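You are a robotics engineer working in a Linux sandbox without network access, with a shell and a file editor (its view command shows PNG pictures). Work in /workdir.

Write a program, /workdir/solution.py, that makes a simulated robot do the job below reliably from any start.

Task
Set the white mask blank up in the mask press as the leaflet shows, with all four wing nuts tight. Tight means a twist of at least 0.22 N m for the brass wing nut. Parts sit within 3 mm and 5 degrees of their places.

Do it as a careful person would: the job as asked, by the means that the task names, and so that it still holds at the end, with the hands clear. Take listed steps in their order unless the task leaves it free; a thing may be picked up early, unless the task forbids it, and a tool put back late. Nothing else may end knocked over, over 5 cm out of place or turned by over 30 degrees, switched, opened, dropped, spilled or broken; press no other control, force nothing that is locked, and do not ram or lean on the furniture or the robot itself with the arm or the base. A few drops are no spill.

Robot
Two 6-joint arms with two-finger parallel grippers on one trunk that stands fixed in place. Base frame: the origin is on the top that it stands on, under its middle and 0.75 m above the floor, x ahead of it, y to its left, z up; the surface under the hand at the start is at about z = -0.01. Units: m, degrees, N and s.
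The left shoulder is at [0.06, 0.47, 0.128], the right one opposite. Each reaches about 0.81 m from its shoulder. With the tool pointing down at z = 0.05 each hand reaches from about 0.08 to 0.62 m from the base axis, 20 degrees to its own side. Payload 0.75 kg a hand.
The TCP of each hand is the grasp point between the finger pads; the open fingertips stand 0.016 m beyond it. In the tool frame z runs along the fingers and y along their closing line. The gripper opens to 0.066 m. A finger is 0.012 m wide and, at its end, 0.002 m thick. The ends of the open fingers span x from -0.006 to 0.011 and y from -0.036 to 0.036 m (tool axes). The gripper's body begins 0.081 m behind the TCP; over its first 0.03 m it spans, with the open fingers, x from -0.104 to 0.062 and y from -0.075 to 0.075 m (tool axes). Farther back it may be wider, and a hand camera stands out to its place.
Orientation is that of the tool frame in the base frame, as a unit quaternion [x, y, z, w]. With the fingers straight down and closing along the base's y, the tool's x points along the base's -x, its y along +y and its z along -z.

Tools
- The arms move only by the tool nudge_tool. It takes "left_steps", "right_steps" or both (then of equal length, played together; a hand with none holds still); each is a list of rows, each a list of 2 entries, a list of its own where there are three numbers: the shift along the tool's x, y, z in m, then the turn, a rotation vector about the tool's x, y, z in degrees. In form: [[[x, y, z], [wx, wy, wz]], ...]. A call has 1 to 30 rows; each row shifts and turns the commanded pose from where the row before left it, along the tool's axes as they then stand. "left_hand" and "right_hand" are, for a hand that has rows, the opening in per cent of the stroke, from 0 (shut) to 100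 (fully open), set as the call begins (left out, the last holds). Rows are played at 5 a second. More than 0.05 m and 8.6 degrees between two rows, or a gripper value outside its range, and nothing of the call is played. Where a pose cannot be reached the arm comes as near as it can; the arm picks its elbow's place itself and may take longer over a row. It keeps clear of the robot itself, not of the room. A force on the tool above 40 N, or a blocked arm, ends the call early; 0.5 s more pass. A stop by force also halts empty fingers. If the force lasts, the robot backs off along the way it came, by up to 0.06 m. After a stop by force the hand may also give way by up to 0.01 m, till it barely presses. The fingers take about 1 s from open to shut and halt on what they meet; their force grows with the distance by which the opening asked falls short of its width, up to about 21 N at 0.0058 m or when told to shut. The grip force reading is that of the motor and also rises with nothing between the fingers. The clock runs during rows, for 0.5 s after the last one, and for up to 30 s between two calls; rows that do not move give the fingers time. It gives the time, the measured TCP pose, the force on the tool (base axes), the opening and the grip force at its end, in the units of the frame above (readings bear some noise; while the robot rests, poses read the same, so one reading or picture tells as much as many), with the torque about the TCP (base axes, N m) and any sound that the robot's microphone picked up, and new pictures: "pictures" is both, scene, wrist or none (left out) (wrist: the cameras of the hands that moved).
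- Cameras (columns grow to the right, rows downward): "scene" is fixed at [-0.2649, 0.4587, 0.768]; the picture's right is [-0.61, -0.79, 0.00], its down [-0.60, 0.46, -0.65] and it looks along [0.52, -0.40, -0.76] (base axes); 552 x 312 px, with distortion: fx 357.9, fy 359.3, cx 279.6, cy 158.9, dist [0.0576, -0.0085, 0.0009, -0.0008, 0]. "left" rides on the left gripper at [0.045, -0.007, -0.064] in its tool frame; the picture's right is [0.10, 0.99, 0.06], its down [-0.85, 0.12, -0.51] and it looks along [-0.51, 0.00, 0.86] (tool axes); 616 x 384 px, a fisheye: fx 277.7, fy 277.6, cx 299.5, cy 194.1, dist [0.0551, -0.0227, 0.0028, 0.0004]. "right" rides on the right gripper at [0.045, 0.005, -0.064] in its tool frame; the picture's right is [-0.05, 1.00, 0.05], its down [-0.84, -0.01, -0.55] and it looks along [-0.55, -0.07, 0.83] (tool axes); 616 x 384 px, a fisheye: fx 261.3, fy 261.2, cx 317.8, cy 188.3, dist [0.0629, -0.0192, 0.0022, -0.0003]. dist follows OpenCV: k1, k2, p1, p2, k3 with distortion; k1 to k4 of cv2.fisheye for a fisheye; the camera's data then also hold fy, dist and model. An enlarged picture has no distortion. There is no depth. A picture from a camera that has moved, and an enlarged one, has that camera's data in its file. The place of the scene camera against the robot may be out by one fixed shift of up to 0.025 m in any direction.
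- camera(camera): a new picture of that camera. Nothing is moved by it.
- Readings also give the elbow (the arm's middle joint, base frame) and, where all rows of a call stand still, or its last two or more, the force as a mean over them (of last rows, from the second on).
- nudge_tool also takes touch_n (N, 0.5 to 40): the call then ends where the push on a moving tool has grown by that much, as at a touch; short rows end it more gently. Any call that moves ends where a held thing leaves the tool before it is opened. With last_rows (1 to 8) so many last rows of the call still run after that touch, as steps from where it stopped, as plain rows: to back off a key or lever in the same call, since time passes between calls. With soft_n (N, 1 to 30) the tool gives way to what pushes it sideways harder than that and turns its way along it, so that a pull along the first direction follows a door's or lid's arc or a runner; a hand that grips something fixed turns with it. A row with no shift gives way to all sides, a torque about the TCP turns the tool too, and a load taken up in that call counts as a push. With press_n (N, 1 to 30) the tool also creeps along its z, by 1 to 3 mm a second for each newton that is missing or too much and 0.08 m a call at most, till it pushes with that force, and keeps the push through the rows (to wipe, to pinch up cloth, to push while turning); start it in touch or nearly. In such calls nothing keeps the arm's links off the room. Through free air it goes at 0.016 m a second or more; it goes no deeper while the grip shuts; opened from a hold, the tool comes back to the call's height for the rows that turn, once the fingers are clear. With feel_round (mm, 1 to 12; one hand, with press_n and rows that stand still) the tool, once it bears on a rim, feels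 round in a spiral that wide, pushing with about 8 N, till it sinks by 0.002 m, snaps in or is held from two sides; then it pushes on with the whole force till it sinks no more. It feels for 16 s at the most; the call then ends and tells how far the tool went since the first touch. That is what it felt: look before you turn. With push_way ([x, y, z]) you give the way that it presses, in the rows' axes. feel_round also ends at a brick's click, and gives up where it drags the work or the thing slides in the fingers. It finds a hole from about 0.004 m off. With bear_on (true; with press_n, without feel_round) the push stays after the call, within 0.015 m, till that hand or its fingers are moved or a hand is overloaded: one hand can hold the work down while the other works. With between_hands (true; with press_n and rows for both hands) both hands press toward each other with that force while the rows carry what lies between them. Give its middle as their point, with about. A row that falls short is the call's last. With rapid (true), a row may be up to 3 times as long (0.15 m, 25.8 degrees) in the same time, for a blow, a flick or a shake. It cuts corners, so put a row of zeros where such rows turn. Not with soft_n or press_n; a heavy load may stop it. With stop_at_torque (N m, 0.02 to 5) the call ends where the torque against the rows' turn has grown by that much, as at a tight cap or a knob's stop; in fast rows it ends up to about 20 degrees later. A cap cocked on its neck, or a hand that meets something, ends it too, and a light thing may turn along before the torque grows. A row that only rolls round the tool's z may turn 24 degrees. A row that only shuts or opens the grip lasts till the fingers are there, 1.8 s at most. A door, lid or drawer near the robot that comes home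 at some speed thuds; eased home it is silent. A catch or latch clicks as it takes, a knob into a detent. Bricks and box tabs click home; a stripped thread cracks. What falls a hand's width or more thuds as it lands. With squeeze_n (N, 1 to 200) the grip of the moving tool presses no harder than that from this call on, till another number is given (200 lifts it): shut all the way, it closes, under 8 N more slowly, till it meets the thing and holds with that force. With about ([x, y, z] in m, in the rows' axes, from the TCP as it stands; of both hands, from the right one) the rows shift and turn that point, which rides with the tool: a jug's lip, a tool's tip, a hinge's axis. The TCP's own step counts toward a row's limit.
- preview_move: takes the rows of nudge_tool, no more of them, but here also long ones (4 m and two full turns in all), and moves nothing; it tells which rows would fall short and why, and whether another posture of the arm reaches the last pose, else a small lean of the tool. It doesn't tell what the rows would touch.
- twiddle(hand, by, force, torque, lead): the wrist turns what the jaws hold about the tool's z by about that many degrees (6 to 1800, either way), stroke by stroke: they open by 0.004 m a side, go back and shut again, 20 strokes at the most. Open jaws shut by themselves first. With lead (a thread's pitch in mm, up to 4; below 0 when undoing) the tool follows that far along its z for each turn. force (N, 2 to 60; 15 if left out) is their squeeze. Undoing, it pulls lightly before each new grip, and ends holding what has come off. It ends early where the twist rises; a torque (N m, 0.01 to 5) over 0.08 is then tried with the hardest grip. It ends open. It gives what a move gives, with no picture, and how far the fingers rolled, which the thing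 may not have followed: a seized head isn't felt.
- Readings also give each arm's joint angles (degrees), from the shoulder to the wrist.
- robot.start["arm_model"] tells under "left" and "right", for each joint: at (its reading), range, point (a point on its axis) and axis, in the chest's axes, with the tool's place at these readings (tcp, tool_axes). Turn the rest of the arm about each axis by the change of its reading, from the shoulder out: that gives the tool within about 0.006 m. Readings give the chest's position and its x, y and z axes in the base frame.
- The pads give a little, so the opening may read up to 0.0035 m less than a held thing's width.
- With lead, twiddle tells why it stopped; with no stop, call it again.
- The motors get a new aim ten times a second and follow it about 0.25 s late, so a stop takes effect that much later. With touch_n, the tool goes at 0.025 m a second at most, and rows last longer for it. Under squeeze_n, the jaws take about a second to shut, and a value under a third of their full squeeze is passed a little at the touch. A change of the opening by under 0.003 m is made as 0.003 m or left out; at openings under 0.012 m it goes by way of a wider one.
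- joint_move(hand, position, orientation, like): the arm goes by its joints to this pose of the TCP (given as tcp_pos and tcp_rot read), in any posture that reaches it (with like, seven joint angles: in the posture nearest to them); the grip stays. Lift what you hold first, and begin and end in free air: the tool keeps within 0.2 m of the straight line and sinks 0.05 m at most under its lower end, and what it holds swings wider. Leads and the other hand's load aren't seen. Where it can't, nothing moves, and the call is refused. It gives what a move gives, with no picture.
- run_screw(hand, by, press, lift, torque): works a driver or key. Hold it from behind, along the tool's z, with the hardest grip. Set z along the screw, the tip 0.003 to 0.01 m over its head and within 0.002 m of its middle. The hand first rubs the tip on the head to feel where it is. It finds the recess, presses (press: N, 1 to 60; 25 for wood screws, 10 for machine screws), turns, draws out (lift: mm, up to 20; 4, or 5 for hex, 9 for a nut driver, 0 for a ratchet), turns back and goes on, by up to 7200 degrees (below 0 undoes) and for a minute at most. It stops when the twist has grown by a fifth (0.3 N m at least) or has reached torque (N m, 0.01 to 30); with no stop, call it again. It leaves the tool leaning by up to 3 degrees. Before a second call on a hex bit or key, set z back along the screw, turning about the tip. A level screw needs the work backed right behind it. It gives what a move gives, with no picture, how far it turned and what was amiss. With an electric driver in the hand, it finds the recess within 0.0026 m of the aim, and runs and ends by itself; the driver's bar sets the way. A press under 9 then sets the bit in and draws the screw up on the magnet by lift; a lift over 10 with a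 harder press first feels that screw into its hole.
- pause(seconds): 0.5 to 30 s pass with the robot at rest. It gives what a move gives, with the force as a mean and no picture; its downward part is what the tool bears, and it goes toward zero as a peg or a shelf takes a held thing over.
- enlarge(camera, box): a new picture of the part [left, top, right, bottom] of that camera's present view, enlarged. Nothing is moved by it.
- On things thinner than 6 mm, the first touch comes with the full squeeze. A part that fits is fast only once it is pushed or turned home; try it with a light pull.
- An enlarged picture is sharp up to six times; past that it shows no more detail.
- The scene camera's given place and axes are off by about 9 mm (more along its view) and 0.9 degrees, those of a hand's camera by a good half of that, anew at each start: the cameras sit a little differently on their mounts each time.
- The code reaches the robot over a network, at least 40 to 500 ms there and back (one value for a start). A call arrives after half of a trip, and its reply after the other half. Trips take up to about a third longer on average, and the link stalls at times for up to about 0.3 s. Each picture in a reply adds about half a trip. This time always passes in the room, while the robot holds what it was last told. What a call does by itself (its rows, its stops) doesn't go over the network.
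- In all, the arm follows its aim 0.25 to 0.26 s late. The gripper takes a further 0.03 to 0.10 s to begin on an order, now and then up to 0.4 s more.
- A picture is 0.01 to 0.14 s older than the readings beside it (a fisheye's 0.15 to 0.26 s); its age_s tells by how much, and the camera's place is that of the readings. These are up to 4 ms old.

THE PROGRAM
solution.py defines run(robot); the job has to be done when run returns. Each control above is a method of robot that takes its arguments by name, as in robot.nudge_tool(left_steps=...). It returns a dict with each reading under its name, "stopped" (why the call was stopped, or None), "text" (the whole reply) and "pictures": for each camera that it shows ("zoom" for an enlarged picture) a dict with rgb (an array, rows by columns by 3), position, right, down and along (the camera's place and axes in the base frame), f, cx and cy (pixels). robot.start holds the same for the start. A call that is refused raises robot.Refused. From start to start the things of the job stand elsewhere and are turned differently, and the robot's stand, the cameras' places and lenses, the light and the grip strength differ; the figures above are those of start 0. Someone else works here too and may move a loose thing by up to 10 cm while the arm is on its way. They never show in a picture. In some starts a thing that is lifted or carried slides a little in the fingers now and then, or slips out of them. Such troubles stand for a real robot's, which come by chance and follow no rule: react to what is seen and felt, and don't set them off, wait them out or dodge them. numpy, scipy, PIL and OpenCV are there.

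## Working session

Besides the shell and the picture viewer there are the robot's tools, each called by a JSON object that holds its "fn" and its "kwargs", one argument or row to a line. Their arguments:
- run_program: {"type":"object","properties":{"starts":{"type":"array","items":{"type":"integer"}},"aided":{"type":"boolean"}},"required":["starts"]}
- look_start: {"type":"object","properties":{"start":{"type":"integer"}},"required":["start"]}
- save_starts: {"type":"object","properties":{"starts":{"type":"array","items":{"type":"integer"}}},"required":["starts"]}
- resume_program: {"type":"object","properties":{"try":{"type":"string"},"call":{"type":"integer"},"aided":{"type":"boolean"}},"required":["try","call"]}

Start 0 reads:
time_s: 0.0
left_tcp_pos: [0.324, 0.2635, 0.2244]
left_tcp_rot: [0.002, 1.0, 0.005, -0.008]
left_wrist_force: [-0.4, 0.3, 1.3]
left_wrist_torque: [-0.03, 0.03, 0.02]
left_width: 0.066
left_gripper_force: 0.0
left_joint angles: [38.0, -3.9, 0.0, 95.3, 0.1, 89.7, 37.7]
left_elbow: [0.0911, 0.4461, 0.431]
right_tcp_pos: [0.2866, -0.0035, 0.2217]
right_tcp_rot: [-0.005, 1.0, -0.01, -0.006]
right_wrist_force: [0.1, 1.0, 0.6]
right_wrist_torque: [0.01, -0.01, 0.01]
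right_width: 0.066
right_gripper_force: 0.1
right_joint angles: [64.1, 41.7, 0.0, 26.9, 0.1, 112.8, 63.5]
right_elbow: [0.1669, -0.2499, 0.312]
chest position: [-0.0, 0.0002, 0.1279]
chest axes: [[1.0, 0.0001, 0.0], [-0.0001, 1.0, 0.0], [0.0, 0.0, 1.0]]
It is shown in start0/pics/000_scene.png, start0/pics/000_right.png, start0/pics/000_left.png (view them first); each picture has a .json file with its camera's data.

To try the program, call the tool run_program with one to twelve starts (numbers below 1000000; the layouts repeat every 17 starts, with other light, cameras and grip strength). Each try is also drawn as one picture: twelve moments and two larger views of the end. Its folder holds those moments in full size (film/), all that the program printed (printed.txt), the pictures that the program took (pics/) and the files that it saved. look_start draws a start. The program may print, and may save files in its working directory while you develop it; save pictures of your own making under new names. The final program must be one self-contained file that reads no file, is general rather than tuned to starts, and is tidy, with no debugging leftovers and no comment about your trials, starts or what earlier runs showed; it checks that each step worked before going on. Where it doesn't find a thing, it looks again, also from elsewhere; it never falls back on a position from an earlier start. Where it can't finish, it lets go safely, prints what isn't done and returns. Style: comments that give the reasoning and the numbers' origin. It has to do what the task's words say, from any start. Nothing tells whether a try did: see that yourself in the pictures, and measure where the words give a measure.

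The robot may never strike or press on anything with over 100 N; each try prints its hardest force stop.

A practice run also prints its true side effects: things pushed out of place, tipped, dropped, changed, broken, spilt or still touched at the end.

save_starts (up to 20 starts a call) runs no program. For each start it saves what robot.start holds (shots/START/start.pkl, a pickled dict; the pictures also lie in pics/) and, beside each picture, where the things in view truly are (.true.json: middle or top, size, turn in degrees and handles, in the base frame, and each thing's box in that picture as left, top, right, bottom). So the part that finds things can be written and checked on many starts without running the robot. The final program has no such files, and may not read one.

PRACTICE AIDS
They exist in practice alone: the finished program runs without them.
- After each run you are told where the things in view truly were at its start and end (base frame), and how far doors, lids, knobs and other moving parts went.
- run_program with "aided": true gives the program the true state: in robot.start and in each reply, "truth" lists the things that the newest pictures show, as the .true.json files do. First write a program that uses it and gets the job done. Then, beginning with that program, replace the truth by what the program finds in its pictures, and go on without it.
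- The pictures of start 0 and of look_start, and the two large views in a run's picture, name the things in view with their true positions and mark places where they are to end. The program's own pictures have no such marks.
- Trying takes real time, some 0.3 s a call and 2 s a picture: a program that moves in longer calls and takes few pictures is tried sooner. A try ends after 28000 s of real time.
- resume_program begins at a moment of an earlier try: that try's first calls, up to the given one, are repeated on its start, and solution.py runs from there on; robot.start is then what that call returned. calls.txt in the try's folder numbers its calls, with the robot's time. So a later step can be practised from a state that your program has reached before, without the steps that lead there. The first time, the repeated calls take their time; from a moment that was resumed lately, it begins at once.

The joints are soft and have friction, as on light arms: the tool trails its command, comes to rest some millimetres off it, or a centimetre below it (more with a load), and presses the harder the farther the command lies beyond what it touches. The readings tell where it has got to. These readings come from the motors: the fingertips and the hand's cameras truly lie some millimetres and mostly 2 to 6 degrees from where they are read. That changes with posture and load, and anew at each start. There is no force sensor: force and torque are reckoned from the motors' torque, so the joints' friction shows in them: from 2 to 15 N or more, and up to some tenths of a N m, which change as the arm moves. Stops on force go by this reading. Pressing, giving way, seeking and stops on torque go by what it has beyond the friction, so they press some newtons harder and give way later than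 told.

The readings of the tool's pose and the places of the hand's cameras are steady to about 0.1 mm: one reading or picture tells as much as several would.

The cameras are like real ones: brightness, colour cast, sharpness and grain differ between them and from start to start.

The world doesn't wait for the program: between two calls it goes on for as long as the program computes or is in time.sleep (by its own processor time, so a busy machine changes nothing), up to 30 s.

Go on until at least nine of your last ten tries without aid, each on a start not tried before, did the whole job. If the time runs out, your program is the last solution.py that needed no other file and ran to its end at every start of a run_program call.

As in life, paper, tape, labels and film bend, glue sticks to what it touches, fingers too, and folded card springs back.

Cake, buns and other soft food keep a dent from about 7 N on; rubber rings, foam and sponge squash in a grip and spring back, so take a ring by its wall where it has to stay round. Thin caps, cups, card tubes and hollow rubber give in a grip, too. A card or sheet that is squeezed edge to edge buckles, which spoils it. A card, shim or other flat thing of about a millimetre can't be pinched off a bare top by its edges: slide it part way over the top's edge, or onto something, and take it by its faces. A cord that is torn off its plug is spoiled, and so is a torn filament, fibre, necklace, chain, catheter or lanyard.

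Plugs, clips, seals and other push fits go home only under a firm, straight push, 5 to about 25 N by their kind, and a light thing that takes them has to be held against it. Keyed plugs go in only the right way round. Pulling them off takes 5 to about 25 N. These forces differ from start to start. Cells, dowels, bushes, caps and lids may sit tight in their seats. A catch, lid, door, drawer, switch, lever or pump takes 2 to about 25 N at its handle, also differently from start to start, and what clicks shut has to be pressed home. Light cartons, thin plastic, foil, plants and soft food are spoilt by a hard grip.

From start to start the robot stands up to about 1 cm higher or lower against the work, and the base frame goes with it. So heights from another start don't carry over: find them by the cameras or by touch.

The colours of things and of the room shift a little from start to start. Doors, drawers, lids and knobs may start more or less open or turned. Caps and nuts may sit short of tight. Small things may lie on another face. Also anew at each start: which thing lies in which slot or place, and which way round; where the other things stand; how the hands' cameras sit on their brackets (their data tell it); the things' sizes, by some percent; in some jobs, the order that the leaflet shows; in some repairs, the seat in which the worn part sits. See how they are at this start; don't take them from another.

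```bash
cd /workdir; ls -laR . | head -50; cat start0/pics/*.json; nproc; free -g; python3 -c "import cv2, scipy, numpy; print(cv2.__version__, scipy.__version__, numpy.__version__)"
```

```text
.:
total 16
drwxr-xr-x  4 agent agent 4096 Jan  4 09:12 .
drwxr-xr-x 22 root  root  4096 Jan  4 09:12 ..
drwxr-xr-x  2 agent agent 4096 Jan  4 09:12 pics
drwxr-xr-x  3 agent agent 4096 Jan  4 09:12 start0

./pics:
total 8
drwxr-xr-x 2 agent agent 4096 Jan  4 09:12 .
drwxr-xr-x 4 agent agent 4096 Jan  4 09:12 ..

./start0:
total 12
drwxr-xr-x 3 agent agent 4096 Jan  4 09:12 .
drwxr-xr-x 4 agent agent 4096 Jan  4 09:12 ..
drwxr-xr-x 2 agent agent 4096 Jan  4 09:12 pics

./start0/pics:
total 940
drwxr-xr-x 2 agent agent   4096 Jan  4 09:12 .
drwxr-xr-x 3 agent agent   4096 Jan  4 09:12 ..
-rw-r--r-- 1 agent agent    272 Jan  1  1970 000_left.json
-rw-r--r-- 1 agent agent 308419 Jan  1  1970 000_left.png
-rw-r--r-- 1 agent agent    276 Jan  1  1970 000_right.json
-rw-r--r-- 1 agent agent 341518 Jan  1  1970 000_right.png
-rw-r--r-- 1 agent agent    278 Jan  1  1970 000_scene.json
-rw-r--r-- 1 agent agent 286099 Jan  1  1970 000_scene.png
{"position": [0.28, 0.2564, 0.2889], "right": [-0.1012, 0.9939, -0.0429], "down": [0.8621, 0.1091, 0.4948], "along": [0.4965, 0.013, -0.8679], "f": 277.7, "cx": 299.5, "cy": 194.1, "fy": 277.6, "dist": [0.0551, -0.0227, 0.0028, 0.0004], "model": "fisheye", "age_s": 0.209}{"position": [0.2427, 0.0034, 0.2866], "right": [0.0359, 0.9965, -0.0755], "down": [0.8423, 0.0104, 0.5388], "along": [0.5377, -0.0829, -0.8391], "f": 261.3, "cx": 317.8, "cy": 188.3, "fy": 261.2, "dist": [0.0629, -0.0192, 0.0022, -0.0003], "model": "fisheye", "age_s": 0.181}{"position": [-0.2649, 0.4587, 0.768], "right": [-0.6077, -0.7942, 0.0], "down": [-0.6031, 0.4614, -0.6507],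 "along": [0.5168, -0.3954, -0.7594], "f": 357.9, "cx": 279.6, "cy": 158.9, "fy": 359.3, "dist": [0.0576, -0.0085, 0.0009, -0.0008, 0], "model": "radial", "age_s": 0.078}2
               total        used        free      shared  buff/cache   available
Mem:               3           0           3           0           0           3
Swap:              0           0           0
4.12.0 1.16.1 2.3.5
```

View /workdir/start0/pics/000_scene.png

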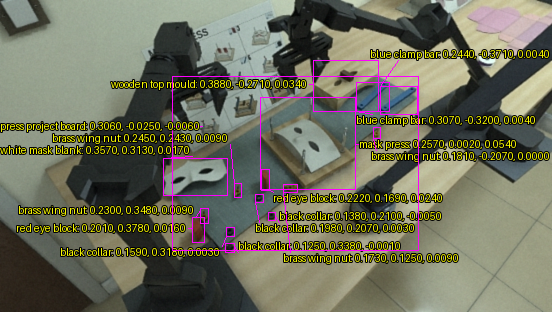

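View /workdir/start0/pics/000_right.png

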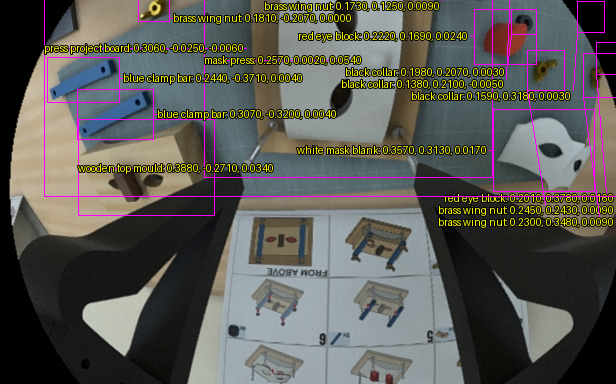

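View /workdir/start0/pics/000_left.png

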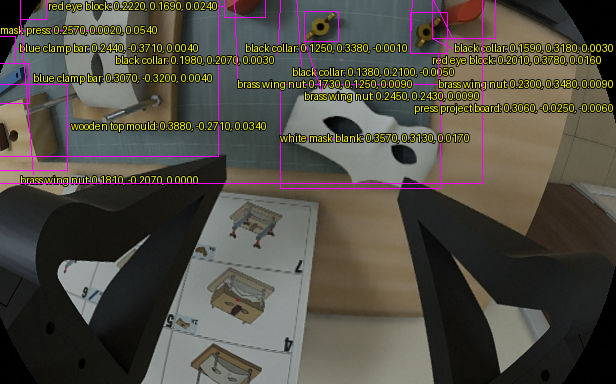

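{"fn": "save_starts", "kwargs": {
  "starts": [0,1,2,3,4,5,6,7,8,9,10,11,12,13,14,15,16]
}}

```text
shots/0: start.pkl, pics/000_scene.true.json, pics/000_right.true.json, pics/000_left.true.json
shots/1: start.pkl, pics/000_scene.true.json, pics/000_right.true.json, pics/000_left.true.json
shots/2: start.pkl, pics/000_scene.true.json, pics/000_right.true.json, pics/000_left.true.json
shots/3: start.pkl, pics/000_scene.true.json, pics/000_right.true.json, pics/000_left.true.json
shots/4: start.pkl, pics/000_scene.true.json, pics/000_right.true.json, pics/000_left.true.json
shots/5: start.pkl, pics/000_scene.true.json, pics/000_right.true.json, pics/000_left.true.json
shots/6: start.pkl, pics/000_scene.true.json, pics/000_right.true.json, pics/000_left.true.json
shots/7: start.pkl, pics/000_scene.true.json, pics/000_right.true.json, pics/000_left.true.json
shots/8: start.pkl, pics/000_scene.true.json, pics/000_right.true.json, pics/000_left.true.json
shots/9: start.pkl, pics/000_scene.true.json, pics/000_right.true.json, pics/000_left.true.json
shots/10: start.pkl, pics/000_scene.true.json, pics/000_right.true.json, pics/000_left.true.json
shots/11: start.pkl, pics/000_scene.true.json, pics/000_right.true.json, pics/000_left.true.json
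shots/12: start.pkl, pics/000_scene.true.json, pics/000_right.true.json, pics/000_left.true.json
shots/13: start.pkl, pics/000_scene.true.json, pics/000_right.true.json, pics/000_left.true.json
shots/14: start.pkl, pics/000_scene.true.json, pics/000_right.true.json, pics/000_left.true.json
shots/15: start.pkl, pics/000_scene.true.json, pics/000_right.true.json, pics/000_left.true.json
shots/16: start.pkl, pics/000_scene.true.json, pics/000_right.true.json, pics/000_left.true.json
```

```bash
cd /workdir; ls -R shots/0; cat shots/0/pics/*scene.true.json; python3 -c "
import pickle
d=pickle.load(open('shots/0/start.pkl','rb'))
for k,v in d.items():
    if k!='pictures': print(k,v)
for k,v in d['pictures'].items(): print(k,{a:(b if a!='rgb' else b.shape) for a,b in v.items()})
"
```

```text
shots/0:
pics
start.pkl

shots/0/pics:
000_left.json
000_left.png
000_left.true.json
000_right.json
000_right.png
000_right.true.json
000_scene.json
000_scene.png
000_scene.true.json
{"time_s": 0.0, "things": [{"name": "mask press", "centre": [0.257, 0.002, 0.054], "size": [0.224, 0.174, 0.11], "yaw": 178.0, "tilt": 0, "foot_top_z": [-0.001, 0.109], "box": [260, 97, 355, 189]}, {"name": "red eye block", "centre": [0.222, 0.169, 0.024], "size": [0.039, 0.018, 0.051], "yaw": 154.0, "tilt": 0, "foot_top_z": [-0.001, 0.05], "box": [261, 169, 269, 190]}, {"name": "red eye block", "centre": [0.201, 0.378, 0.016], "size": [0.039, 0.018, 0.051], "yaw": 141.0, "tilt": 0, "foot_top_z": [-0.01, 0.041], "box": [192, 217, 204, 242]}, {"name": "white mask blank", "centre": [0.357, 0.313, 0.017], "size": [0.18, 0.089, 0.044], "yaw": -105.0, "tilt": 3, "foot_top_z": [-0.01, 0.043], "box": [163, 158, 227, 195]}, {"name": "wooden top mould", "centre": [0.388, -0.271, 0.034], "size": [0.195, 0.102, 0.07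], "yaw": 96.0, "tilt": 0, "foot_top_z": [-0.001, 0.068], "box": [313, 60, 378, 111]}, {"name": "blue clamp bar", "centre": [0.307, -0.32, 0.004], "size": [0.019, 0.163, 0.011], "yaw": -168.0, "tilt": 0, "foot_top_z": [-0.001, 0.01], "box": [356, 82, 389, 111]}, {"name": "blue clamp bar", "centre": [0.244, -0.371, 0.004], "size": [0.019, 0.163, 0.011], "yaw": 4.0, "tilt": 0, "foot_top_z": [-0.001, 0.01], "box": [380, 86, 417, 114]}, {"name": "black collar", "centre": [0.198, 0.207, 0.003], "size": [0.018, 0.018, 0.009], "yaw": -37.0, "tilt": 0, "foot_top_z": [-0.001, 0.008], "box": [255, 194, 263, 202]}, {"name": "black collar", "centre": [0.138, 0.21, -0.005], "size": [0.018, 0.018, 0.009], "yaw": -84.0, "tilt": 0, "foot_top_z": [-0.01, 0.0], "box": [268, 212, 275, 220]}, {"name": "black collar", "centre": [0.125, 0.338, -0.001], "size": [0.018, 0.018, 0.009], "yaw": 96.0, "tilt": 90, "foot_top_z": [-0.013, 0.01], "box": [225, 243, 234, 252]}, {"name": "black collar", "centre": [0.159, 0.318, 0.003], "size": [0.018, 0.018, 0.009], "yaw": -149.0, "tilt": 0, "foot_top_z": [-0.001, 0.008], "box": [226, 227, 234, 236]}, {"name": "brass wing nut", "centre": [0.173, 0.125, 0.009], "size": [0.04, 0.017, 0.02], "yaw": 59.0, "tilt": 0, "foot_top_z": [-0.001, 0.019], "box": [283, 184, 297, 192]}, {"name": "brass wing nut", "centre": [0.245, 0.243, 0.009], "size": [0.04, 0.017, 0.02], "yaw": 140.0, "tilt": 0, "foot_top_z": [-0.001, 0.019], "box": [234, 183, 241, 197]}, {"name": "brass wing nut", "centre": [0.23, 0.348, 0.009], "size": [0.04, 0.017, 0.02], "yaw": -26.0, "tilt": 0, "foot_top_z": [-0.001, 0.019], "box": [200, 208, 208, 223]}, {"name": "brass wing nut", "centre": [0.181, -0.207, 0.0], "size": [0.04, 0.017, 0.02], "yaw": -62.0, "tilt": 0, "foot_top_z": [-0.01, 0.011],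 "box": [373, 127, 380, 138]}, {"name": "press project board", "centre": [0.306, -0.025, -0.006], "size": [0.794, 0.259, 0.008], "yaw": -84.0, "tilt": 0, "foot_top_z": [-0.01, -0.001], "box": [172, 76, 418, 250]}]}stopped None
text time_s: 0.0
left_tcp_pos: [0.324, 0.2635, 0.2244]
left_tcp_rot: [0.002, 1.0, 0.005, -0.008]
left_wrist_force: [-0.4, 0.3, 1.3]
left_wrist_torque: [-0.03, 0.03, 0.02]
left_width: 0.066
left_gripper_force: 0.0
left_joint angles: [38.0, -3.9, 0.0, 95.3, 0.1, 89.7, 37.7]
left_elbow: [0.0911, 0.4461, 0.431]
right_tcp_pos: [0.2866, -0.0035, 0.2217]
right_tcp_rot: [-0.005, 1.0, -0.01, -0.006]
right_wrist_force: [0.1, 1.0, 0.6]
right_wrist_torque: [0.01, -0.01, 0.01]
right_width: 0.066
right_gripper_force: 0.1
right_joint angles: [64.1, 41.7, 0.0, 26.9, 0.1, 112.8, 63.5]
right_elbow: [0.1669, -0.2499, 0.312]
chest position: [-0.0, 0.0002, 0.1279]
chest axes: [[1.0, 0.0001, 0.0], [-0.0001, 1.0, 0.0], [0.0, 0.0, 1.0]]
time_s 0.0
left_tcp_pos [0.324, 0.2635, 0.2244]
left_tcp_rot [0.002, 1.0, 0.005, -0.008]
left_wrist_force [-0.4, 0.3, 1.3]
left_wrist_torque [-0.03, 0.03, 0.02]
left_width 0.066
left_gripper_force 0.0
left_joint angles [38.0, -3.9, 0.0, 95.3, 0.1, 89.7, 37.7]
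left_elbow [0.0911, 0.4461, 0.431]
right_tcp_pos [0.2866, -0.0035, 0.2217]
right_tcp_rot [-0.005, 1.0, -0.01, -0.006]
right_wrist_force [0.1, 1.0, 0.6]
right_wrist_torque [0.01, -0.01, 0.01]
right_width 0.066
right_gripper_force 0.1
right_joint angles [64.1, 41.7, 0.0, 26.9, 0.1, 112.8, 63.5]
right_elbow [0.1669, -0.2499, 0.312]
chest position [-0.0, 0.0002, 0.1279]
chest axes [[1.0, 0.0001, 0.0], [-0.0001, 1.0, 0.0], [0.0, 0.0, 1.0]]
arm_model {'left': {'at': [37.96, -3.88, 0.0, 95.26, 0.06, 89.75, 37.7], 'range': [[-175.0, 175.0], [-104.0, 70.0], [0.0, 0.0], [2.0, 178.0], [-175.0, 175.0], [-105.0, 126.0], [-175.0, 175.0]], 'point': [[0.06, 0.47, -0.048], [0.06, 0.47, 0.0], [0.06, 0.47, 0.0], [0.0908, 0.4459, 0.3034], [0.2485, 0.3229, 0.2985], [0.3273, 0.2614, 0.2961], [0.3256, 0.2626, 0.1914]], 'axis': [[0.0, 0.0, -1.0], [0.6152, 0.7884, 0.0], [0.0, 0.0, 0.0], [0.6152, 0.7884, 0.0], [-0.7882, 0.615, 0.0242], [0.6152, 0.7884, -0.001], [0.0162, -0.0113, 0.9998]], 'slides': [False, False, False, False, False, False, False], 'tcp': [0.3241, 0.2637, 0.0964], 'tool_axes': [[-0.9999, 0.0038, 0.0154], [0.0039, 0.9999, 0.0113], [-0.0154, 0.0113, -0.9998]]}, 'right': {'at': [64.06, 41.74, 0.0, 26.93, 0.13, 112.78, 63.47], 'range': [[-175.0, 175.0], [-104.0, 70.0], [0.0, 0.0], [2.0, 178.0], [-175.0, 175.0], [-105.0, 126.0], [-175.0, 175.0]], 'point': [[0.06, -0.47, -0.048], [0.06, -0.47, 0.0], [0.06, -0.47, 0.0], [0.1668, -0.2504, 0.1842], [0.2483, -0.0829, 0.257], [0.2891, 0.0009, 0.2934], [0.2877, -0.0014, 0.1886]], 'axis': [[0.0, 0.0, 1.0], [-0.8992, 0.4375, 0.0], [0.0, 0.0, 0.0], [-0.8992, 0.4375, 0.0], [0.4075, 0.8376, 0.3638], [-0.8996, 0.4367, 0.0021], [-0.013, -0.0218, -0.9997]], 'slides': [False, False, False, False, False, False, False], 'tcp': [0.2866, -0.0035, 0.0937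], 'tool_axes': [[-0.9999, -0.0102, 0.0124], [-0.0105, 0.9997, -0.0217], [-0.0122, -0.0218, -0.9997]]}}
scene {'position': array([-0.2649,  0.4587,  0.768 ]), 'right': array([-0.6077, -0.7942,  0.    ]), 'down': array([-0.6031,  0.4614, -0.6507]), 'along': array([ 0.5168, -0.3954, -0.7594]), 'f': 357.9, 'cx': 279.6, 'cy': 158.9, 'fy': 359.3, 'dist': array([ 0.0576, -0.0085,  0.0009, -0.0008,  0.    ]), 'model': 'radial', 'age_s': 0.078, 'rgb': (312, 552, 3)}
right {'position': array([0.2427, 0.0034, 0.2866]), 'right': array([ 0.0359,  0.9965, -0.0755]), 'down': array([0.8423, 0.0104, 0.5388]), 'along': array([ 0.5377, -0.0829, -0.8391]), 'f': 261.3, 'cx': 317.8, 'cy': 188.3, 'fy': 261.2, 'dist': array([ 0.0629, -0.0192,  0.0022, -0.0003]), 'model': 'fisheye', 'age_s': 0.181, 'rgb': (384, 616, 3)}
left {'position': array([0.28  , 0.2564, 0.2889]), 'right': array([-0.1012,  0.9939, -0.0429]), 'down': array([0.8621, 0.1091, 0.4948]), 'along': array([ 0.4965,  0.013 , -0.8679]), 'f': 277.7, 'cx': 299.5, 'cy': 194.1, 'fy': 277.6, 'dist': array([ 0.0551, -0.0227,  0.0028,  0.0004]), 'model': 'fisheye', 'age_s': 0.209, 'rgb': (384, 616, 3)}
```

```bash
cd /workdir; mkdir -p tmp; cat > mont.py <<'E'
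import sys,cv2,numpy as np
def mont(files,cols,out,scale=1):
    ims=[cv2.imread(f) if isinstance(f,str) else f for f in files]
    ims=[cv2.resize(i,None,fx=scale,fy=scale,interpolation=cv2.INTER_CUBIC if scale>1 else cv2.INTER_AREA) for i in ims]
    h=max(i.shape[0] for i in ims);w=max(i.shape[1] for i in ims)
    rows=(len(ims)+cols-1)//cols
    M=np.zeros((rows*h,cols*w,3),np.uint8)
    for k,i in enumerate(ims):
        M[k//cols*h:k//cols*h+i.shape[0],k%cols*w:k%cols*w+i.shape[1]]=i
    cv2.imwrite(out,M)
if __name__=='__main__':
    mont(sys.argv[4:],int(sys.argv[2]),sys.argv[1],float(sys.argv[3]))
E
python3 mont.py tmp/a.png 3 1.15 shots/{0,1,2,3,4,5,6,7,8}/pics/000_scene.png
python3 mont.py tmp/b.png 3 1.15 shots/{9,10,11,12,13,14,15,16}/pics/000_scene.png
python3 - <<'E'
import json
for s in range(17):
    print('---',s)
    for t in json.load(open(f'/workdir/shots/{s}/pics/000_scene.true.json'))['things']:
        print(t['name'][:14].ljust(14),*t['centre'],'|',*[round(x*1000) for x in t['size']],'|',int(t['yaw']),t['tilt'],*t['foot_top_z'],{k:v for k,v in t.items() if k not in('name','centre','size','yaw','tilt','foot_top_z','box')} or '')
E
```

```text
--- 0
mask press     0.257 0.002 0.054 | 224 174 110 | 178 0 -0.001 0.109 
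red eye block  0.222 0.169 0.024 | 39 18 51 | 154 0 -0.001 0.05 
red eye block  0.201 0.378 0.016 | 39 18 51 | 141 0 -0.01 0.041 
white mask bla 0.357 0.313 0.017 | 180 89 44 | -105 3 -0.01 0.043 
wooden top mou 0.388 -0.271 0.034 | 195 102 70 | 96 0 -0.001 0.068 
blue clamp bar 0.307 -0.32 0.004 | 19 163 11 | -168 0 -0.001 0.01 
blue clamp bar 0.244 -0.371 0.004 | 19 163 11 | 4 0 -0.001 0.01 
black collar   0.198 0.207 0.003 | 18 18 9 | -37 0 -0.001 0.008 
black collar   0.138 0.21 -0.005 | 18 18 9 | -84 0 -0.01 0.0 
black collar   0.125 0.338 -0.001 | 18 18 9 | 96 90 -0.013 0.01 
black collar   0.159 0.318 0.003 | 18 18 9 | -149 0 -0.001 0.008 
brass wing nut 0.173 0.125 0.009 | 40 17 20 | 59 0 -0.001 0.019 
brass wing nut 0.245 0.243 0.009 | 40 17 20 | 140 0 -0.001 0.019 
brass wing nut 0.23 0.348 0.009 | 40 17 20 | -26 0 -0.001 0.019 
brass wing nut 0.181 -0.207 0.0 | 40 17 20 | -62 0 -0.01 0.011 
press project  0.306 -0.025 -0.006 | 794 259 8 | -84 0 -0.01 -0.001 
--- 1
mask press     0.265 -0.075 0.066 | 236 184 116 | -88 0 0.008 0.123 
red eye block  0.24 0.339 0.026 | 42 19 54 | -97 0 -0.001 0.053 
red eye block  0.144 -0.061 0.026 | 42 19 54 | 112 0 -0.001 0.053 
white mask bla 0.426 0.286 0.022 | 190 94 47 | -83 0 -0.001 0.045 
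wooden top mou 0.354 -0.319 0.044 | 206 108 73 | 92 0 0.008 0.081 
blue clamp bar 0.266 -0.363 0.014 | 20 172 12 | -172 0 0.008 0.02 
blue clamp bar 0.212 -0.356 0.014 | 20 172 12 | 179 0 0.008 0.02 
black collar   0.261 0.073 0.013 | 19 19 10 | -4 0 0.008 0.018 
black collar   0.258 0.177 0.013 | 19 19 10 | -100 0 0.008 0.018 
black collar   0.193 0.119 0.013 | 19 19 10 | 65 0 0.008 0.018 
black collar   0.259 0.27 0.013 | 19 19 10 | -52 0 0.008 0.018 
brass wing nut 0.075 0.017 0.01 | 42 18 22 | 87 0 -0.001 0.02 
brass wing nut 0.134 0.333 0.01 | 42 18 22 | 128 0 -0.001 0.02 
brass wing nut 0.185 0.235 0.018 | 42 18 22 | 23 0 0.008 0.029 
brass wing nut 0.147 -0.154 0.01 | 42 18 22 | 90 0 -0.001 0.02 
press project  0.288 -0.074 0.003 | 773 254 9 | -88 0 -0.001 0.008 
--- 2
mask press     0.314 0.038 0.055 | 220 172 108 | -83 0 0.001 0.11 
red eye block  0.205 0.182 0.027 | 39 18 50 | -17 0 0.001 0.052 
red eye block  0.263 0.335 0.027 | 39 18 50 | 122 0 0.001 0.052 
white mask bla 0.371 0.305 0.023 | 177 88 44 | 130 0 0.001 0.045 
wooden top mou 0.378 -0.187 0.036 | 192 101 69 | 105 0 0.001 0.07 
blue clamp bar 0.3 -0.239 0.007 | 19 160 11 | -174 0 0.001 0.013 
blue clamp bar 0.205 -0.239 0.006 | 19 160 11 | -50 6 -0.007 0.019 
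black collar   0.278 0.241 0.006 | 18 18 9 | 134 0 0.001 0.011 
black collar   0.316 0.461 -0.003 | 18 18 9 | -36 0 -0.007 0.002 
black collar   0.174 0.119 -0.003 | 18 18 9 | -133 0 -0.007 0.002 
black collar   0.232 0.402 0.006 | 18 18 9 | -138 0 0.001 0.011 
brass wing nut 0.17 0.235 0.003 | 39 17 20 | -68 0 -0.007 0.013 
brass wing nut 0.282 0.409 0.011 | 39 17 20 | 107 0 0.001 0.021 
brass wing nut 0.176 0.362 0.011 | 39 17 20 | -158 0 0.001 0.021 
brass wing nut 0.497 -0.236 -0.001 | 39 17 20 | -73 121 -0.013 0.012 
press leaflet  0.586 0.171 0.125 | 420 193 265 | -84 0 -0.007 0.258 
--- 3
mask press     0.23 -0.018 0.054 | 222 173 109 | -18 1 -0.003 0.11 
red eye block  0.307 0.165 0.026 | 39 18 51 | -142 0 0.0 0.051 
red eye block  0.196 0.306 0.017 | 39 18 51 | 73 0 -0.008 0.042 
white mask bla 0.405 0.192 0.022 | 178 88 44 | 86 0 0.0 0.044 
wooden top mou 0.33 -0.323 0.031 | 193 101 69 | -99 3 -0.008 0.071 
blue clamp bar 0.247 -0.287 0.006 | 19 161 11 | 179 0 0.0 0.012 
blue clamp bar 0.196 -0.245 0.006 | 19 161 11 | 177 0 0.0 0.012 
black collar   0.234 0.158 0.005 | 18 18 9 | 161 0 0.0 0.01 
black collar   0.18 0.176 -0.004 | 18 18 9 | 85 0 -0.008 0.001 
black collar   0.241 0.252 0.005 | 18 18 9 | -23 0 0.0 0.01 
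black collar   0.261 0.414 -0.004 | 18 18 9 | -67 0 -0.008 0.001 
brass wing nut 0.41 0.327 0.01 | 39 17 20 | 162 0 0.0 0.02 
brass wing nut 0.33 0.216 0.01 | 39 17 20 | 79 0 0.0 0.02 
brass wing nut 0.286 0.332 0.01 | 39 17 20 | -17 0 0.0 0.02 
press project  0.311 -0.022 -0.004 | 747 252 9 | -97 0 -0.008 0.0 
press leaflet  0.564 -0.049 0.124 | 420 193 265 | -99 0 -0.008 0.257 
--- 4
mask press     0.267 -0.055 0.06 | 228 178 112 | -10 0 0.004 0.117 
red eye block  0.25 0.117 0.03 | 40 18 52 | 47 0 0.004 0.057 
red eye block  0.257 0.168 0.03 | 40 18 52 | -167 0 0.004 0.057 
white mask bla 0.387 0.336 0.022 | 184 91 45 | 118 3 -0.005 0.049 
wooden top mou 0.412 -0.339 0.036 | 199 105 71 | -86 3 -0.005 0.076 
blue clamp bar 0.273 -0.316 0.01 | 19 166 12 | -2 0 0.004 0.016 
blue clamp bar 0.211 -0.327 0.01 | 19 166 12 | 176 0 0.004 0.016 
black collar   0.173 0.142 0.009 | 18 18 10 | 102 0 0.004 0.014 
black collar   0.159 0.225 0.0 | 18 18 10 | 136 0 -0.005 0.005 
black collar   0.238 0.209 0.009 | 18 18 10 | 175 0 0.004 0.014 
black collar   0.161 0.353 0.0 | 18 18 10 | -41 0 -0.005 0.005 
brass wing nut 0.309 0.198 0.015 | 40 17 21 | 10 0 0.004 0.025 
brass wing nut 0.295 0.308 0.015 | 40 17 21 | 56 0 0.004 0.025 
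brass wing nut 0.257 0.356 0.006 | 40 17 21 | -128 0 -0.005 0.016 
brass wing nut 0.286 0.059 0.015 | 40 17 21 | -49 0 0.004 0.025 
press project  0.301 -0.042 0.0 | 748 257 9 | -90 0 -0.005 0.004 
--- 5
mask press     0.297 0.021 0.063 | 233 182 115 | -94 0 0.006 0.12 
red eye block  0.335 0.307 0.032 | 41 19 53 | -104 0 0.006 0.059 
red eye block  0.241 0.419 0.023 | 41 19 53 | 122 0 -0.003 0.05 
white mask bla 0.463 0.298 0.024 | 188 93 46 | 172 3 -0.003 0.052 
wooden top mou 0.347 -0.269 0.042 | 204 107 73 | -85 0 0.006 0.078 
blue clamp bar 0.241 -0.276 0.012 | 20 170 12 | 175 0 0.006 0.018 
blue clamp bar 0.179 -0.297 0.012 | 20 170 12 | 157 0 0.006 0.018 
black collar   0.161 -0.132 0.002 | 19 19 10 | -158 0 -0.003 0.007 
black collar   0.287 0.2 0.011 | 19 19 10 | -65 0 0.006 0.016 
black collar   0.261 0.264 0.011 | 19 19 10 | 65 0 0.006 0.016 
black collar   0.447 0.39 0.002 | 19 19 10 | 108 0 -0.003 0.007 
brass wing nut 0.299 0.242 0.016 | 41 18 21 | 83 0 0.006 0.027 
brass wing nut 0.298 0.329 0.016 | 41 18 21 | -76 0 0.006 0.027 
brass wing nut 0.315 0.364 0.016 | 41 18 21 | -167 0 0.006 0.027 
brass wing nut 0.206 -0.18 0.016 | 41 18 21 | -8 0 0.006 0.027 
press project  0.316 -0.001 0.001 | 757 254 9 | -94 0 -0.003 0.006 
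--- 6
mask press     0.292 -0.064 0.066 | 234 182 115 | -93 0 0.008 0.123 
red eye block  0.237 0.118 0.035 | 41 19 54 | 135 0 0.008 0.062 
red eye block  0.134 -0.039 0.009 | 41 19 54 | -103 90 0.0 0.018 
white mask bla 0.354 0.194 0.031 | 188 93 46 | 88 0 0.008 0.054 
wooden top mou 0.366 -0.307 0.045 | 204 107 73 | 99 0 0.008 0.081 
blue clamp bar 0.256 -0.349 0.014 | 20 171 12 | -178 0 0.008 0.02 
blue clamp bar 0.212 -0.336 0.014 | 20 171 12 | -178 0 0.008 0.02 
black collar   0.17 -0.154 0.009 | 19 19 10 | 75 41 -0.003 0.021 
black collar   0.154 0.318 0.005 | 19 19 10 | 127 0 0.0 0.01 
black collar   0.213 0.345 0.005 | 19 19 10 | -146 0 0.0 0.01 
black collar   0.231 0.285 0.013 | 19 19 10 | 34 0 0.008 0.018 
brass wing nut 0.439 0.192 0.01 | 41 18 21 | -83 0 0.0 0.021 
brass wing nut 0.239 0.192 0.019 | 41 18 21 | 166 0 0.008 0.029 
brass wing nut 0.363 0.335 0.01 | 41 18 21 | 143 0 0.0 0.021 
brass wing nut 0.158 -0.236 0.007 | 41 18 21 | -88 121 -0.006 0.02 
press project  0.301 -0.062 0.004 | 742 255 8 | -88 0 0.0 0.008 
--- 7
mask press     0.295 0.021 0.054 | 218 170 107 | -94 0 0.0 0.107 
red eye block  0.183 0.184 0.016 | 39 17 50 | -79 0 -0.009 0.041 
red eye block  0.287 0.243 0.025 | 39 17 50 | -170 0 0.0 0.05 
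white mask bla 0.376 0.336 0.017 | 176 87 43 | 84 3 -0.009 0.043 
wooden top mou 0.398 -0.32 0.03 | 190 100 68 | 31 3 -0.009 0.068 
blue clamp bar 0.262 -0.255 0.006 | 18 159 11 | 175 0 0.0 0.011 
blue clamp bar 0.219 -0.205 0.006 | 18 159 11 | -10 0 0.0 0.011 
black collar   0.278 0.183 0.005 | 18 18 9 | 54 0 0.0 0.009 
black collar   0.19 0.297 -0.004 | 18 18 9 | -68 0 -0.009 0.0 
black collar   0.456 0.326 0.005 | 18 18 9 | 83 0 0.0 0.009 
black collar   0.2 0.43 -0.004 | 18 18 9 | -165 0 -0.009 0.0 
brass wing nut 0.281 0.433 0.001 | 39 17 20 | -5 0 -0.009 0.011 
brass wing nut 0.294 0.337 0.01 | 39 17 20 | 157 0 0.0 0.02 
brass wing nut 0.291 0.377 0.01 | 39 17 20 | 7 0 0.0 0.02 
brass wing nut 0.171 -0.132 0.005 | 39 17 20 | -18 37 -0.016 0.025 
press project  0.317 0.02 -0.004 | 760 249 9 | -94 0 -0.009 0.0 
--- 8
mask press     0.292 0.091 0.062 | 221 172 108 | 166 1 0.006 0.118 
red eye block  0.311 0.353 0.034 | 39 18 50 | 153 0 0.008 0.059 
red eye block  0.332 0.254 0.034 | 39 18 50 | -13 0 0.008 0.059 
white mask bla 0.434 0.324 0.03 | 178 88 44 | 84 0 0.008 0.052 
wooden top mou 0.378 -0.213 0.043 | 193 101 69 | 101 0 0.008 0.077 
blue clamp bar 0.282 -0.22 0.014 | 19 161 11 | 11 0 0.008 0.02 
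blue clamp bar 0.214 -0.288 0.014 | 19 161 11 | 158 0 0.008 0.02 
black collar   0.253 0.244 0.013 | 18 18 9 | 161 0 0.008 0.018 
black collar   0.315 0.222 0.013 | 18 18 9 | 67 0 0.008 0.018 
black collar   0.338 0.438 0.013 | 18 18 9 | 159 0 0.008 0.018 
black collar   0.301 0.392 0.013 | 18 18 9 | -18 0 0.008 0.018 
brass wing nut 0.366 0.414 0.019 | 39 17 20 | 8 0 0.008 0.029 
brass wing nut 0.224 0.314 0.01 | 39 17 20 | -130 0 0.0 0.02 
brass wing nut 0.278 0.446 0.019 | 39 17 20 | -173 0 0.008 0.029 
brass wing nut 0.2 -0.089 0.01 | 39 17 20 | 103 0 0.0 0.02 
press project  0.352 0.059 0.004 | 800 243 9 | -93 0 0.0 0.008 
--- 9
mask press     0.253 0.0 0.062 | 222 173 109 | -84 0 0.008 0.117 
red eye block  0.245 0.196 0.033 | 39 18 51 | -100 0 0.008 0.059 
red eye block  0.257 0.411 0.024 | 39 18 51 | 161 0 -0.001 0.05 
white mask bla 0.326 0.23 0.03 | 178 88 44 | 93 0 0.008 0.052 
wooden top mou 0.306 -0.254 0.042 | 193 101 69 | -84 0 0.008 0.077 
blue clamp bar 0.216 -0.28 0.013 | 19 162 11 | -162 0 0.008 0.019 
blue clamp bar 0.126 -0.29 0.011 | 19 162 11 | -159 9 -0.001 0.022 
black collar   0.126 0.273 0.004 | 18 18 9 | 96 0 -0.001 0.008 
black collar   0.198 0.285 0.013 | 18 18 9 | -54 0 0.008 0.017 
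black collar   0.122 0.351 0.004 | 18 18 9 | 130 0 -0.001 0.008 
black collar   0.358 0.405 0.004 | 18 18 9 | 126 0 -0.001 0.008 
brass wing nut 0.231 0.256 0.018 | 39 17 20 | -168 0 0.008 0.028 
brass wing nut 0.249 0.321 0.018 | 39 17 20 | 86 0 0.008 0.028 
brass wing nut 0.192 0.404 0.009 | 39 17 20 | -102 0 -0.001 0.019 
brass wing nut 0.126 -0.15 0.009 | 39 17 20 | 160 1 -0.001 0.02 
press leaflet  0.549 0.071 0.132 | 420 193 265 | -91 0 -0.001 0.264 
--- 10
mask press     0.285 -0.023 0.06 | 223 174 110 | -83 0 0.005 0.115 
red eye block  0.247 0.186 0.03 | 39 18 51 | 145 0 0.005 0.056 
red eye block  0.118 0.242 0.005 | 39 18 51 | 107 91 -0.004 0.014 
white mask bla 0.406 0.278 0.023 | 180 89 44 | 6 3 -0.004 0.049 
wooden top mou 0.389 -0.269 0.04 | 195 102 70 | 101 0 0.005 0.074 
blue clamp bar 0.292 -0.314 0.011 | 19 163 11 | -174 0 0.005 0.016 
blue clamp bar 0.214 -0.303 0.011 | 19 163 11 | -1 0 0.005 0.016 
black collar   0.196 0.191 0.01 | 18 18 9 | -118 0 0.005 0.014 
black collar   0.318 0.355 0.01 | 18 18 9 | 88 0 0.005 0.014 
black collar   0.227 0.326 0.01 | 18 18 9 | -69 0 0.005 0.014 
black collar   0.264 0.379 0.001 | 18 18 9 | -13 0 -0.004 0.006 
brass wing nut 0.164 0.371 0.006 | 39 17 20 | 17 0 -0.004 0.017 
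brass wing nut 0.22 0.275 0.015 | 39 17 20 | -164 0 0.005 0.025 
brass wing nut 0.285 0.222 0.015 | 39 17 20 | -153 0 0.005 0.025 
brass wing nut 0.291 -0.18 0.015 | 39 17 20 | 114 0 0.005 0.025 
press project  0.307 -0.027 0.001 | 777 256 9 | -84 0 -0.004 0.005 
--- 11
mask press     0.314 -0.073 0.058 | 220 172 108 | -86 0 0.004 0.112 
red eye block  0.303 0.132 0.029 | 39 18 50 | 155 0 0.004 0.054 
red eye block  0.159 0.339 0.004 | 39 18 50 | -122 90 -0.007 0.015 
white mask bla 0.387 0.169 0.026 | 177 88 44 | 83 0 0.004 0.047 
wooden top mou 0.505 -0.415 0.034 | 192 101 69 | -179 3 -0.005 0.073 
blue clamp bar 0.291 -0.377 0.009 | 19 161 11 | 18 0 0.004 0.015 
blue clamp bar 0.235 -0.419 0.009 | 19 161 11 | -169 0 0.004 0.015 
black collar   0.186 -0.007 0.0 | 18 18 9 | 140 0 -0.005 0.005 
black collar   0.183 0.05 0.0 | 18 18 9 | 85 0 -0.005 0.005 
black collar   0.351 0.299 0.008 | 18 18 9 | 16 0 0.004 0.013 
black collar   0.208 0.21 0.008 | 18 18 9 | 12 0 0.004 0.013 
brass wing nut 0.203 0.141 0.014 | 39 17 20 | 102 0 0.004 0.024 
brass wing nut 0.306 0.285 0.014 | 39 17 20 | 98 0 0.004 0.024 
brass wing nut 0.182 0.259 0.005 | 39 17 20 | -73 0 -0.005 0.015 
brass wing nut 0.228 -0.232 0.014 | 39 17 20 | -158 0 0.004 0.024 
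press project  0.335 -0.072 0.0 | 793 246 9 | -86 0 -0.005 0.004 
--- 12
mask press     0.308 -0.017 0.061 | 233 182 115 | -97 0 0.003 0.118 
red eye block  0.238 0.179 0.03 | 41 19 53 | 57 0 0.003 0.057 
red eye block  0.304 0.157 0.03 | 41 19 53 | -20 0 0.003 0.057 
white mask bla 0.479 0.316 0.022 | 188 93 46 | -171 3 -0.005 0.05 
wooden top mou 0.362 -0.325 0.036 | 204 107 73 | -102 3 -0.005 0.076 
blue clamp bar 0.266 -0.265 0.009 | 20 170 12 | -174 0 0.003 0.015 
blue clamp bar 0.197 -0.274 0.009 | 20 170 12 | 177 0 0.003 0.015 
black collar   0.479 0.221 0.0 | 19 19 10 | 172 0 -0.005 0.005 
black collar   0.209 0.398 0.0 | 19 19 10 | 58 0 -0.005 0.005 
black collar   0.323 0.372 0.008 | 19 19 10 | 175 0 0.003 0.013 
black collar   0.277 0.251 0.008 | 19 19 10 | -174 0 0.003 0.013 
brass wing nut 0.287 0.361 0.014 | 41 18 21 | -49 0 0.003 0.025 
brass wing nut 0.345 0.24 0.014 | 41 18 21 | 22 0 0.003 0.025 
brass wing nut 0.199 0.278 0.005 | 41 18 21 | -95 0 -0.005 0.016 
brass wing nut 0.26 -0.157 0.014 | 41 18 21 | 30 0 0.003 0.025 
press project  0.326 -0.004 -0.001 | 780 251 9 | -93 0 -0.005 0.003 
--- 13
mask press     0.273 -0.075 0.063 | 228 178 112 | -89 0 0.007 0.119 
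red eye block  0.253 0.077 0.033 | 40 18 52 | 120 0 0.007 0.059 
red eye block  0.259 0.135 0.033 | 40 18 52 | -87 0 0.007 0.059 
white mask bla 0.357 0.176 0.03 | 184 91 45 | 70 0 0.007 0.052 
wooden top mou 0.347 -0.4 0.038 | 199 104 71 | -94 3 -0.002 0.078 
blue clamp bar 0.257 -0.343 0.013 | 19 166 12 | 172 0 0.007 0.019 
blue clamp bar 0.201 -0.371 0.013 | 19 166 12 | 175 0 0.007 0.019 
black collar   0.275 0.228 0.012 | 18 18 10 | -161 0 0.007 0.017 
black collar   0.147 0.03 0.003 | 18 18 10 | -98 0 -0.002 0.008 
black collar   0.194 0.155 0.012 | 18 18 10 | 130 0 0.007 0.017 
black collar   0.333 0.305 0.012 | 18 18 10 | 155 0 0.007 0.017 
brass wing nut 0.241 0.296 0.017 | 40 17 21 | -96 0 0.007 0.028 
brass wing nut 0.182 0.337 0.009 | 40 17 21 | -142 0 -0.002 0.019 
brass wing nut 0.181 0.182 0.017 | 40 17 21 | 163 0 0.007 0.028 
brass wing nut 0.44 -0.347 0.009 | 40 17 21 | 23 0 -0.002 0.019 
press project  0.294 -0.075 0.003 | 779 240 9 | -89 0 -0.002 0.007 
--- 14
mask press     0.252 -0.049 0.057 | 218 170 107 | -86 1 0.002 0.112 
red eye block  0.275 0.095 0.029 | 39 17 50 | -177 0 0.004 0.054 
red eye block  0.146 0.167 0.004 | 39 17 50 | 61 91 -0.005 0.013 
white mask bla 0.38 0.176 0.026 | 176 87 43 | 99 0 0.004 0.048 
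wooden top mou 0.392 -0.301 0.038 | 191 100 68 | 97 0 0.004 0.072 
blue clamp bar 0.313 -0.337 0.01 | 18 159 11 | 180 0 0.004 0.015 
blue clamp bar 0.19 -0.337 0.008 | 18 159 11 | 70 5 -0.004 0.019 
black collar   0.187 0.215 0.009 | 18 18 9 | -160 0 0.004 0.014 
black collar   0.266 0.25 0.009 | 18 18 9 | 76 0 0.004 0.014 
black collar   0.323 0.357 0.001 | 18 18 9 | -123 0 -0.004 0.005 
black collar   0.223 0.082 0.009 | 18 18 9 | -64 0 0.004 0.014 
brass wing nut 0.266 0.185 0.014 | 39 17 20 | 40 0 0.004 0.024 
brass wing nut 0.203 0.261 0.014 | 39 17 20 | 15 0 0.004 0.024 
brass wing nut 0.181 0.338 0.006 | 39 17 20 | 3 0 -0.004 0.016 
brass wing nut 0.276 -0.217 0.014 | 39 17 20 | 36 0 0.004 0.024 
press project  0.321 -0.056 0.0 | 765 249 8 | -85 0 -0.004 0.004 
--- 15
mask press     0.26 0.086 0.057 | 219 171 108 | -95 0 0.003 0.11 
red eye block  0.189 0.277 0.028 | 39 17 50 | 6 0 0.003 0.053 
red eye block  0.246 0.359 0.028 | 39 17 50 | -30 0 0.003 0.053 
white mask bla 0.366 0.311 0.024 | 176 87 43 | 86 0 0.003 0.046 
wooden top mou 0.322 -0.174 0.037 | 191 100 68 | 80 0 0.003 0.071 
blue clamp bar 0.208 -0.198 0.008 | 19 160 11 | 7 0 0.003 0.014 
blue clamp bar 0.129 -0.259 0.008 | 19 160 11 | 155 0 0.003 0.014 
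black collar   0.141 -0.063 0.007 | 18 18 9 | -52 0 0.003 0.012 
black collar   0.454 0.488 -0.001 | 18 18 9 | -124 0 -0.006 0.003 
black collar   0.166 0.175 0.007 | 18 18 9 | -2 0 0.003 0.012 
black collar   0.219 0.425 0.007 | 18 18 9 | -149 0 0.003 0.012 
brass wing nut 0.211 0.466 0.013 | 39 17 20 | 90 0 0.003 0.023 
brass wing nut 0.279 0.256 0.013 | 39 17 20 | -79 0 0.003 0.023 
brass wing nut 0.287 0.506 0.004 | 39 17 20 | -50 0 -0.006 0.014 
brass wing nut 0.153 0.063 0.013 | 39 17 20 | 88 0 0.003 0.023 
press project  0.283 0.084 -0.002 | 761 258 9 | -95 0 -0.006 0.003 
--- 16
mask press     0.285 -0.052 0.058 | 222 173 109 | -85 0 0.004 0.113 
red eye block  0.209 0.091 0.029 | 39 18 51 | -40 0 0.004 0.055 
red eye block  0.272 0.114 0.029 | 39 18 51 | 67 0 0.004 0.055 
white mask bla 0.347 0.213 0.026 | 179 89 44 | 84 0 0.004 0.048 
wooden top mou 0.401 -0.363 0.034 | 194 102 69 | -62 3 -0.005 0.073 
blue clamp bar 0.287 -0.314 0.009 | 19 162 11 | -164 0 0.004 0.015 
blue clamp bar 0.235 -0.324 0.009 | 19 162 11 | -167 0 0.004 0.015 
black collar   0.17 0.354 0.0 | 18 18 9 | 147 0 -0.005 0.005 
black collar   0.219 0.355 0.0 | 18 18 9 | -120 0 -0.005 0.005 
black collar   0.141 0.237 0.0 | 18 18 9 | 26 0 -0.005 0.005 
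black collar   0.26 0.312 0.008 | 18 18 9 | 137 0 0.004 0.013 
brass wing nut 0.198 0.19 0.014 | 39 17 20 | 161 0 0.004 0.024 
brass wing nut 0.342 0.35 0.007 | 39 17 20 | -66 14 -0.008 0.022 
brass wing nut 0.238 0.266 0.014 | 39 17 20 | -134 0 0.004 0.024 
brass wing nut 0.181 -0.197 0.005 | 39 17 20 | -98 0 -0.005 0.016 
press project  0.306 -0.05 0.0 | 760 249 9 | -85 0 -0.005 0.004 
```

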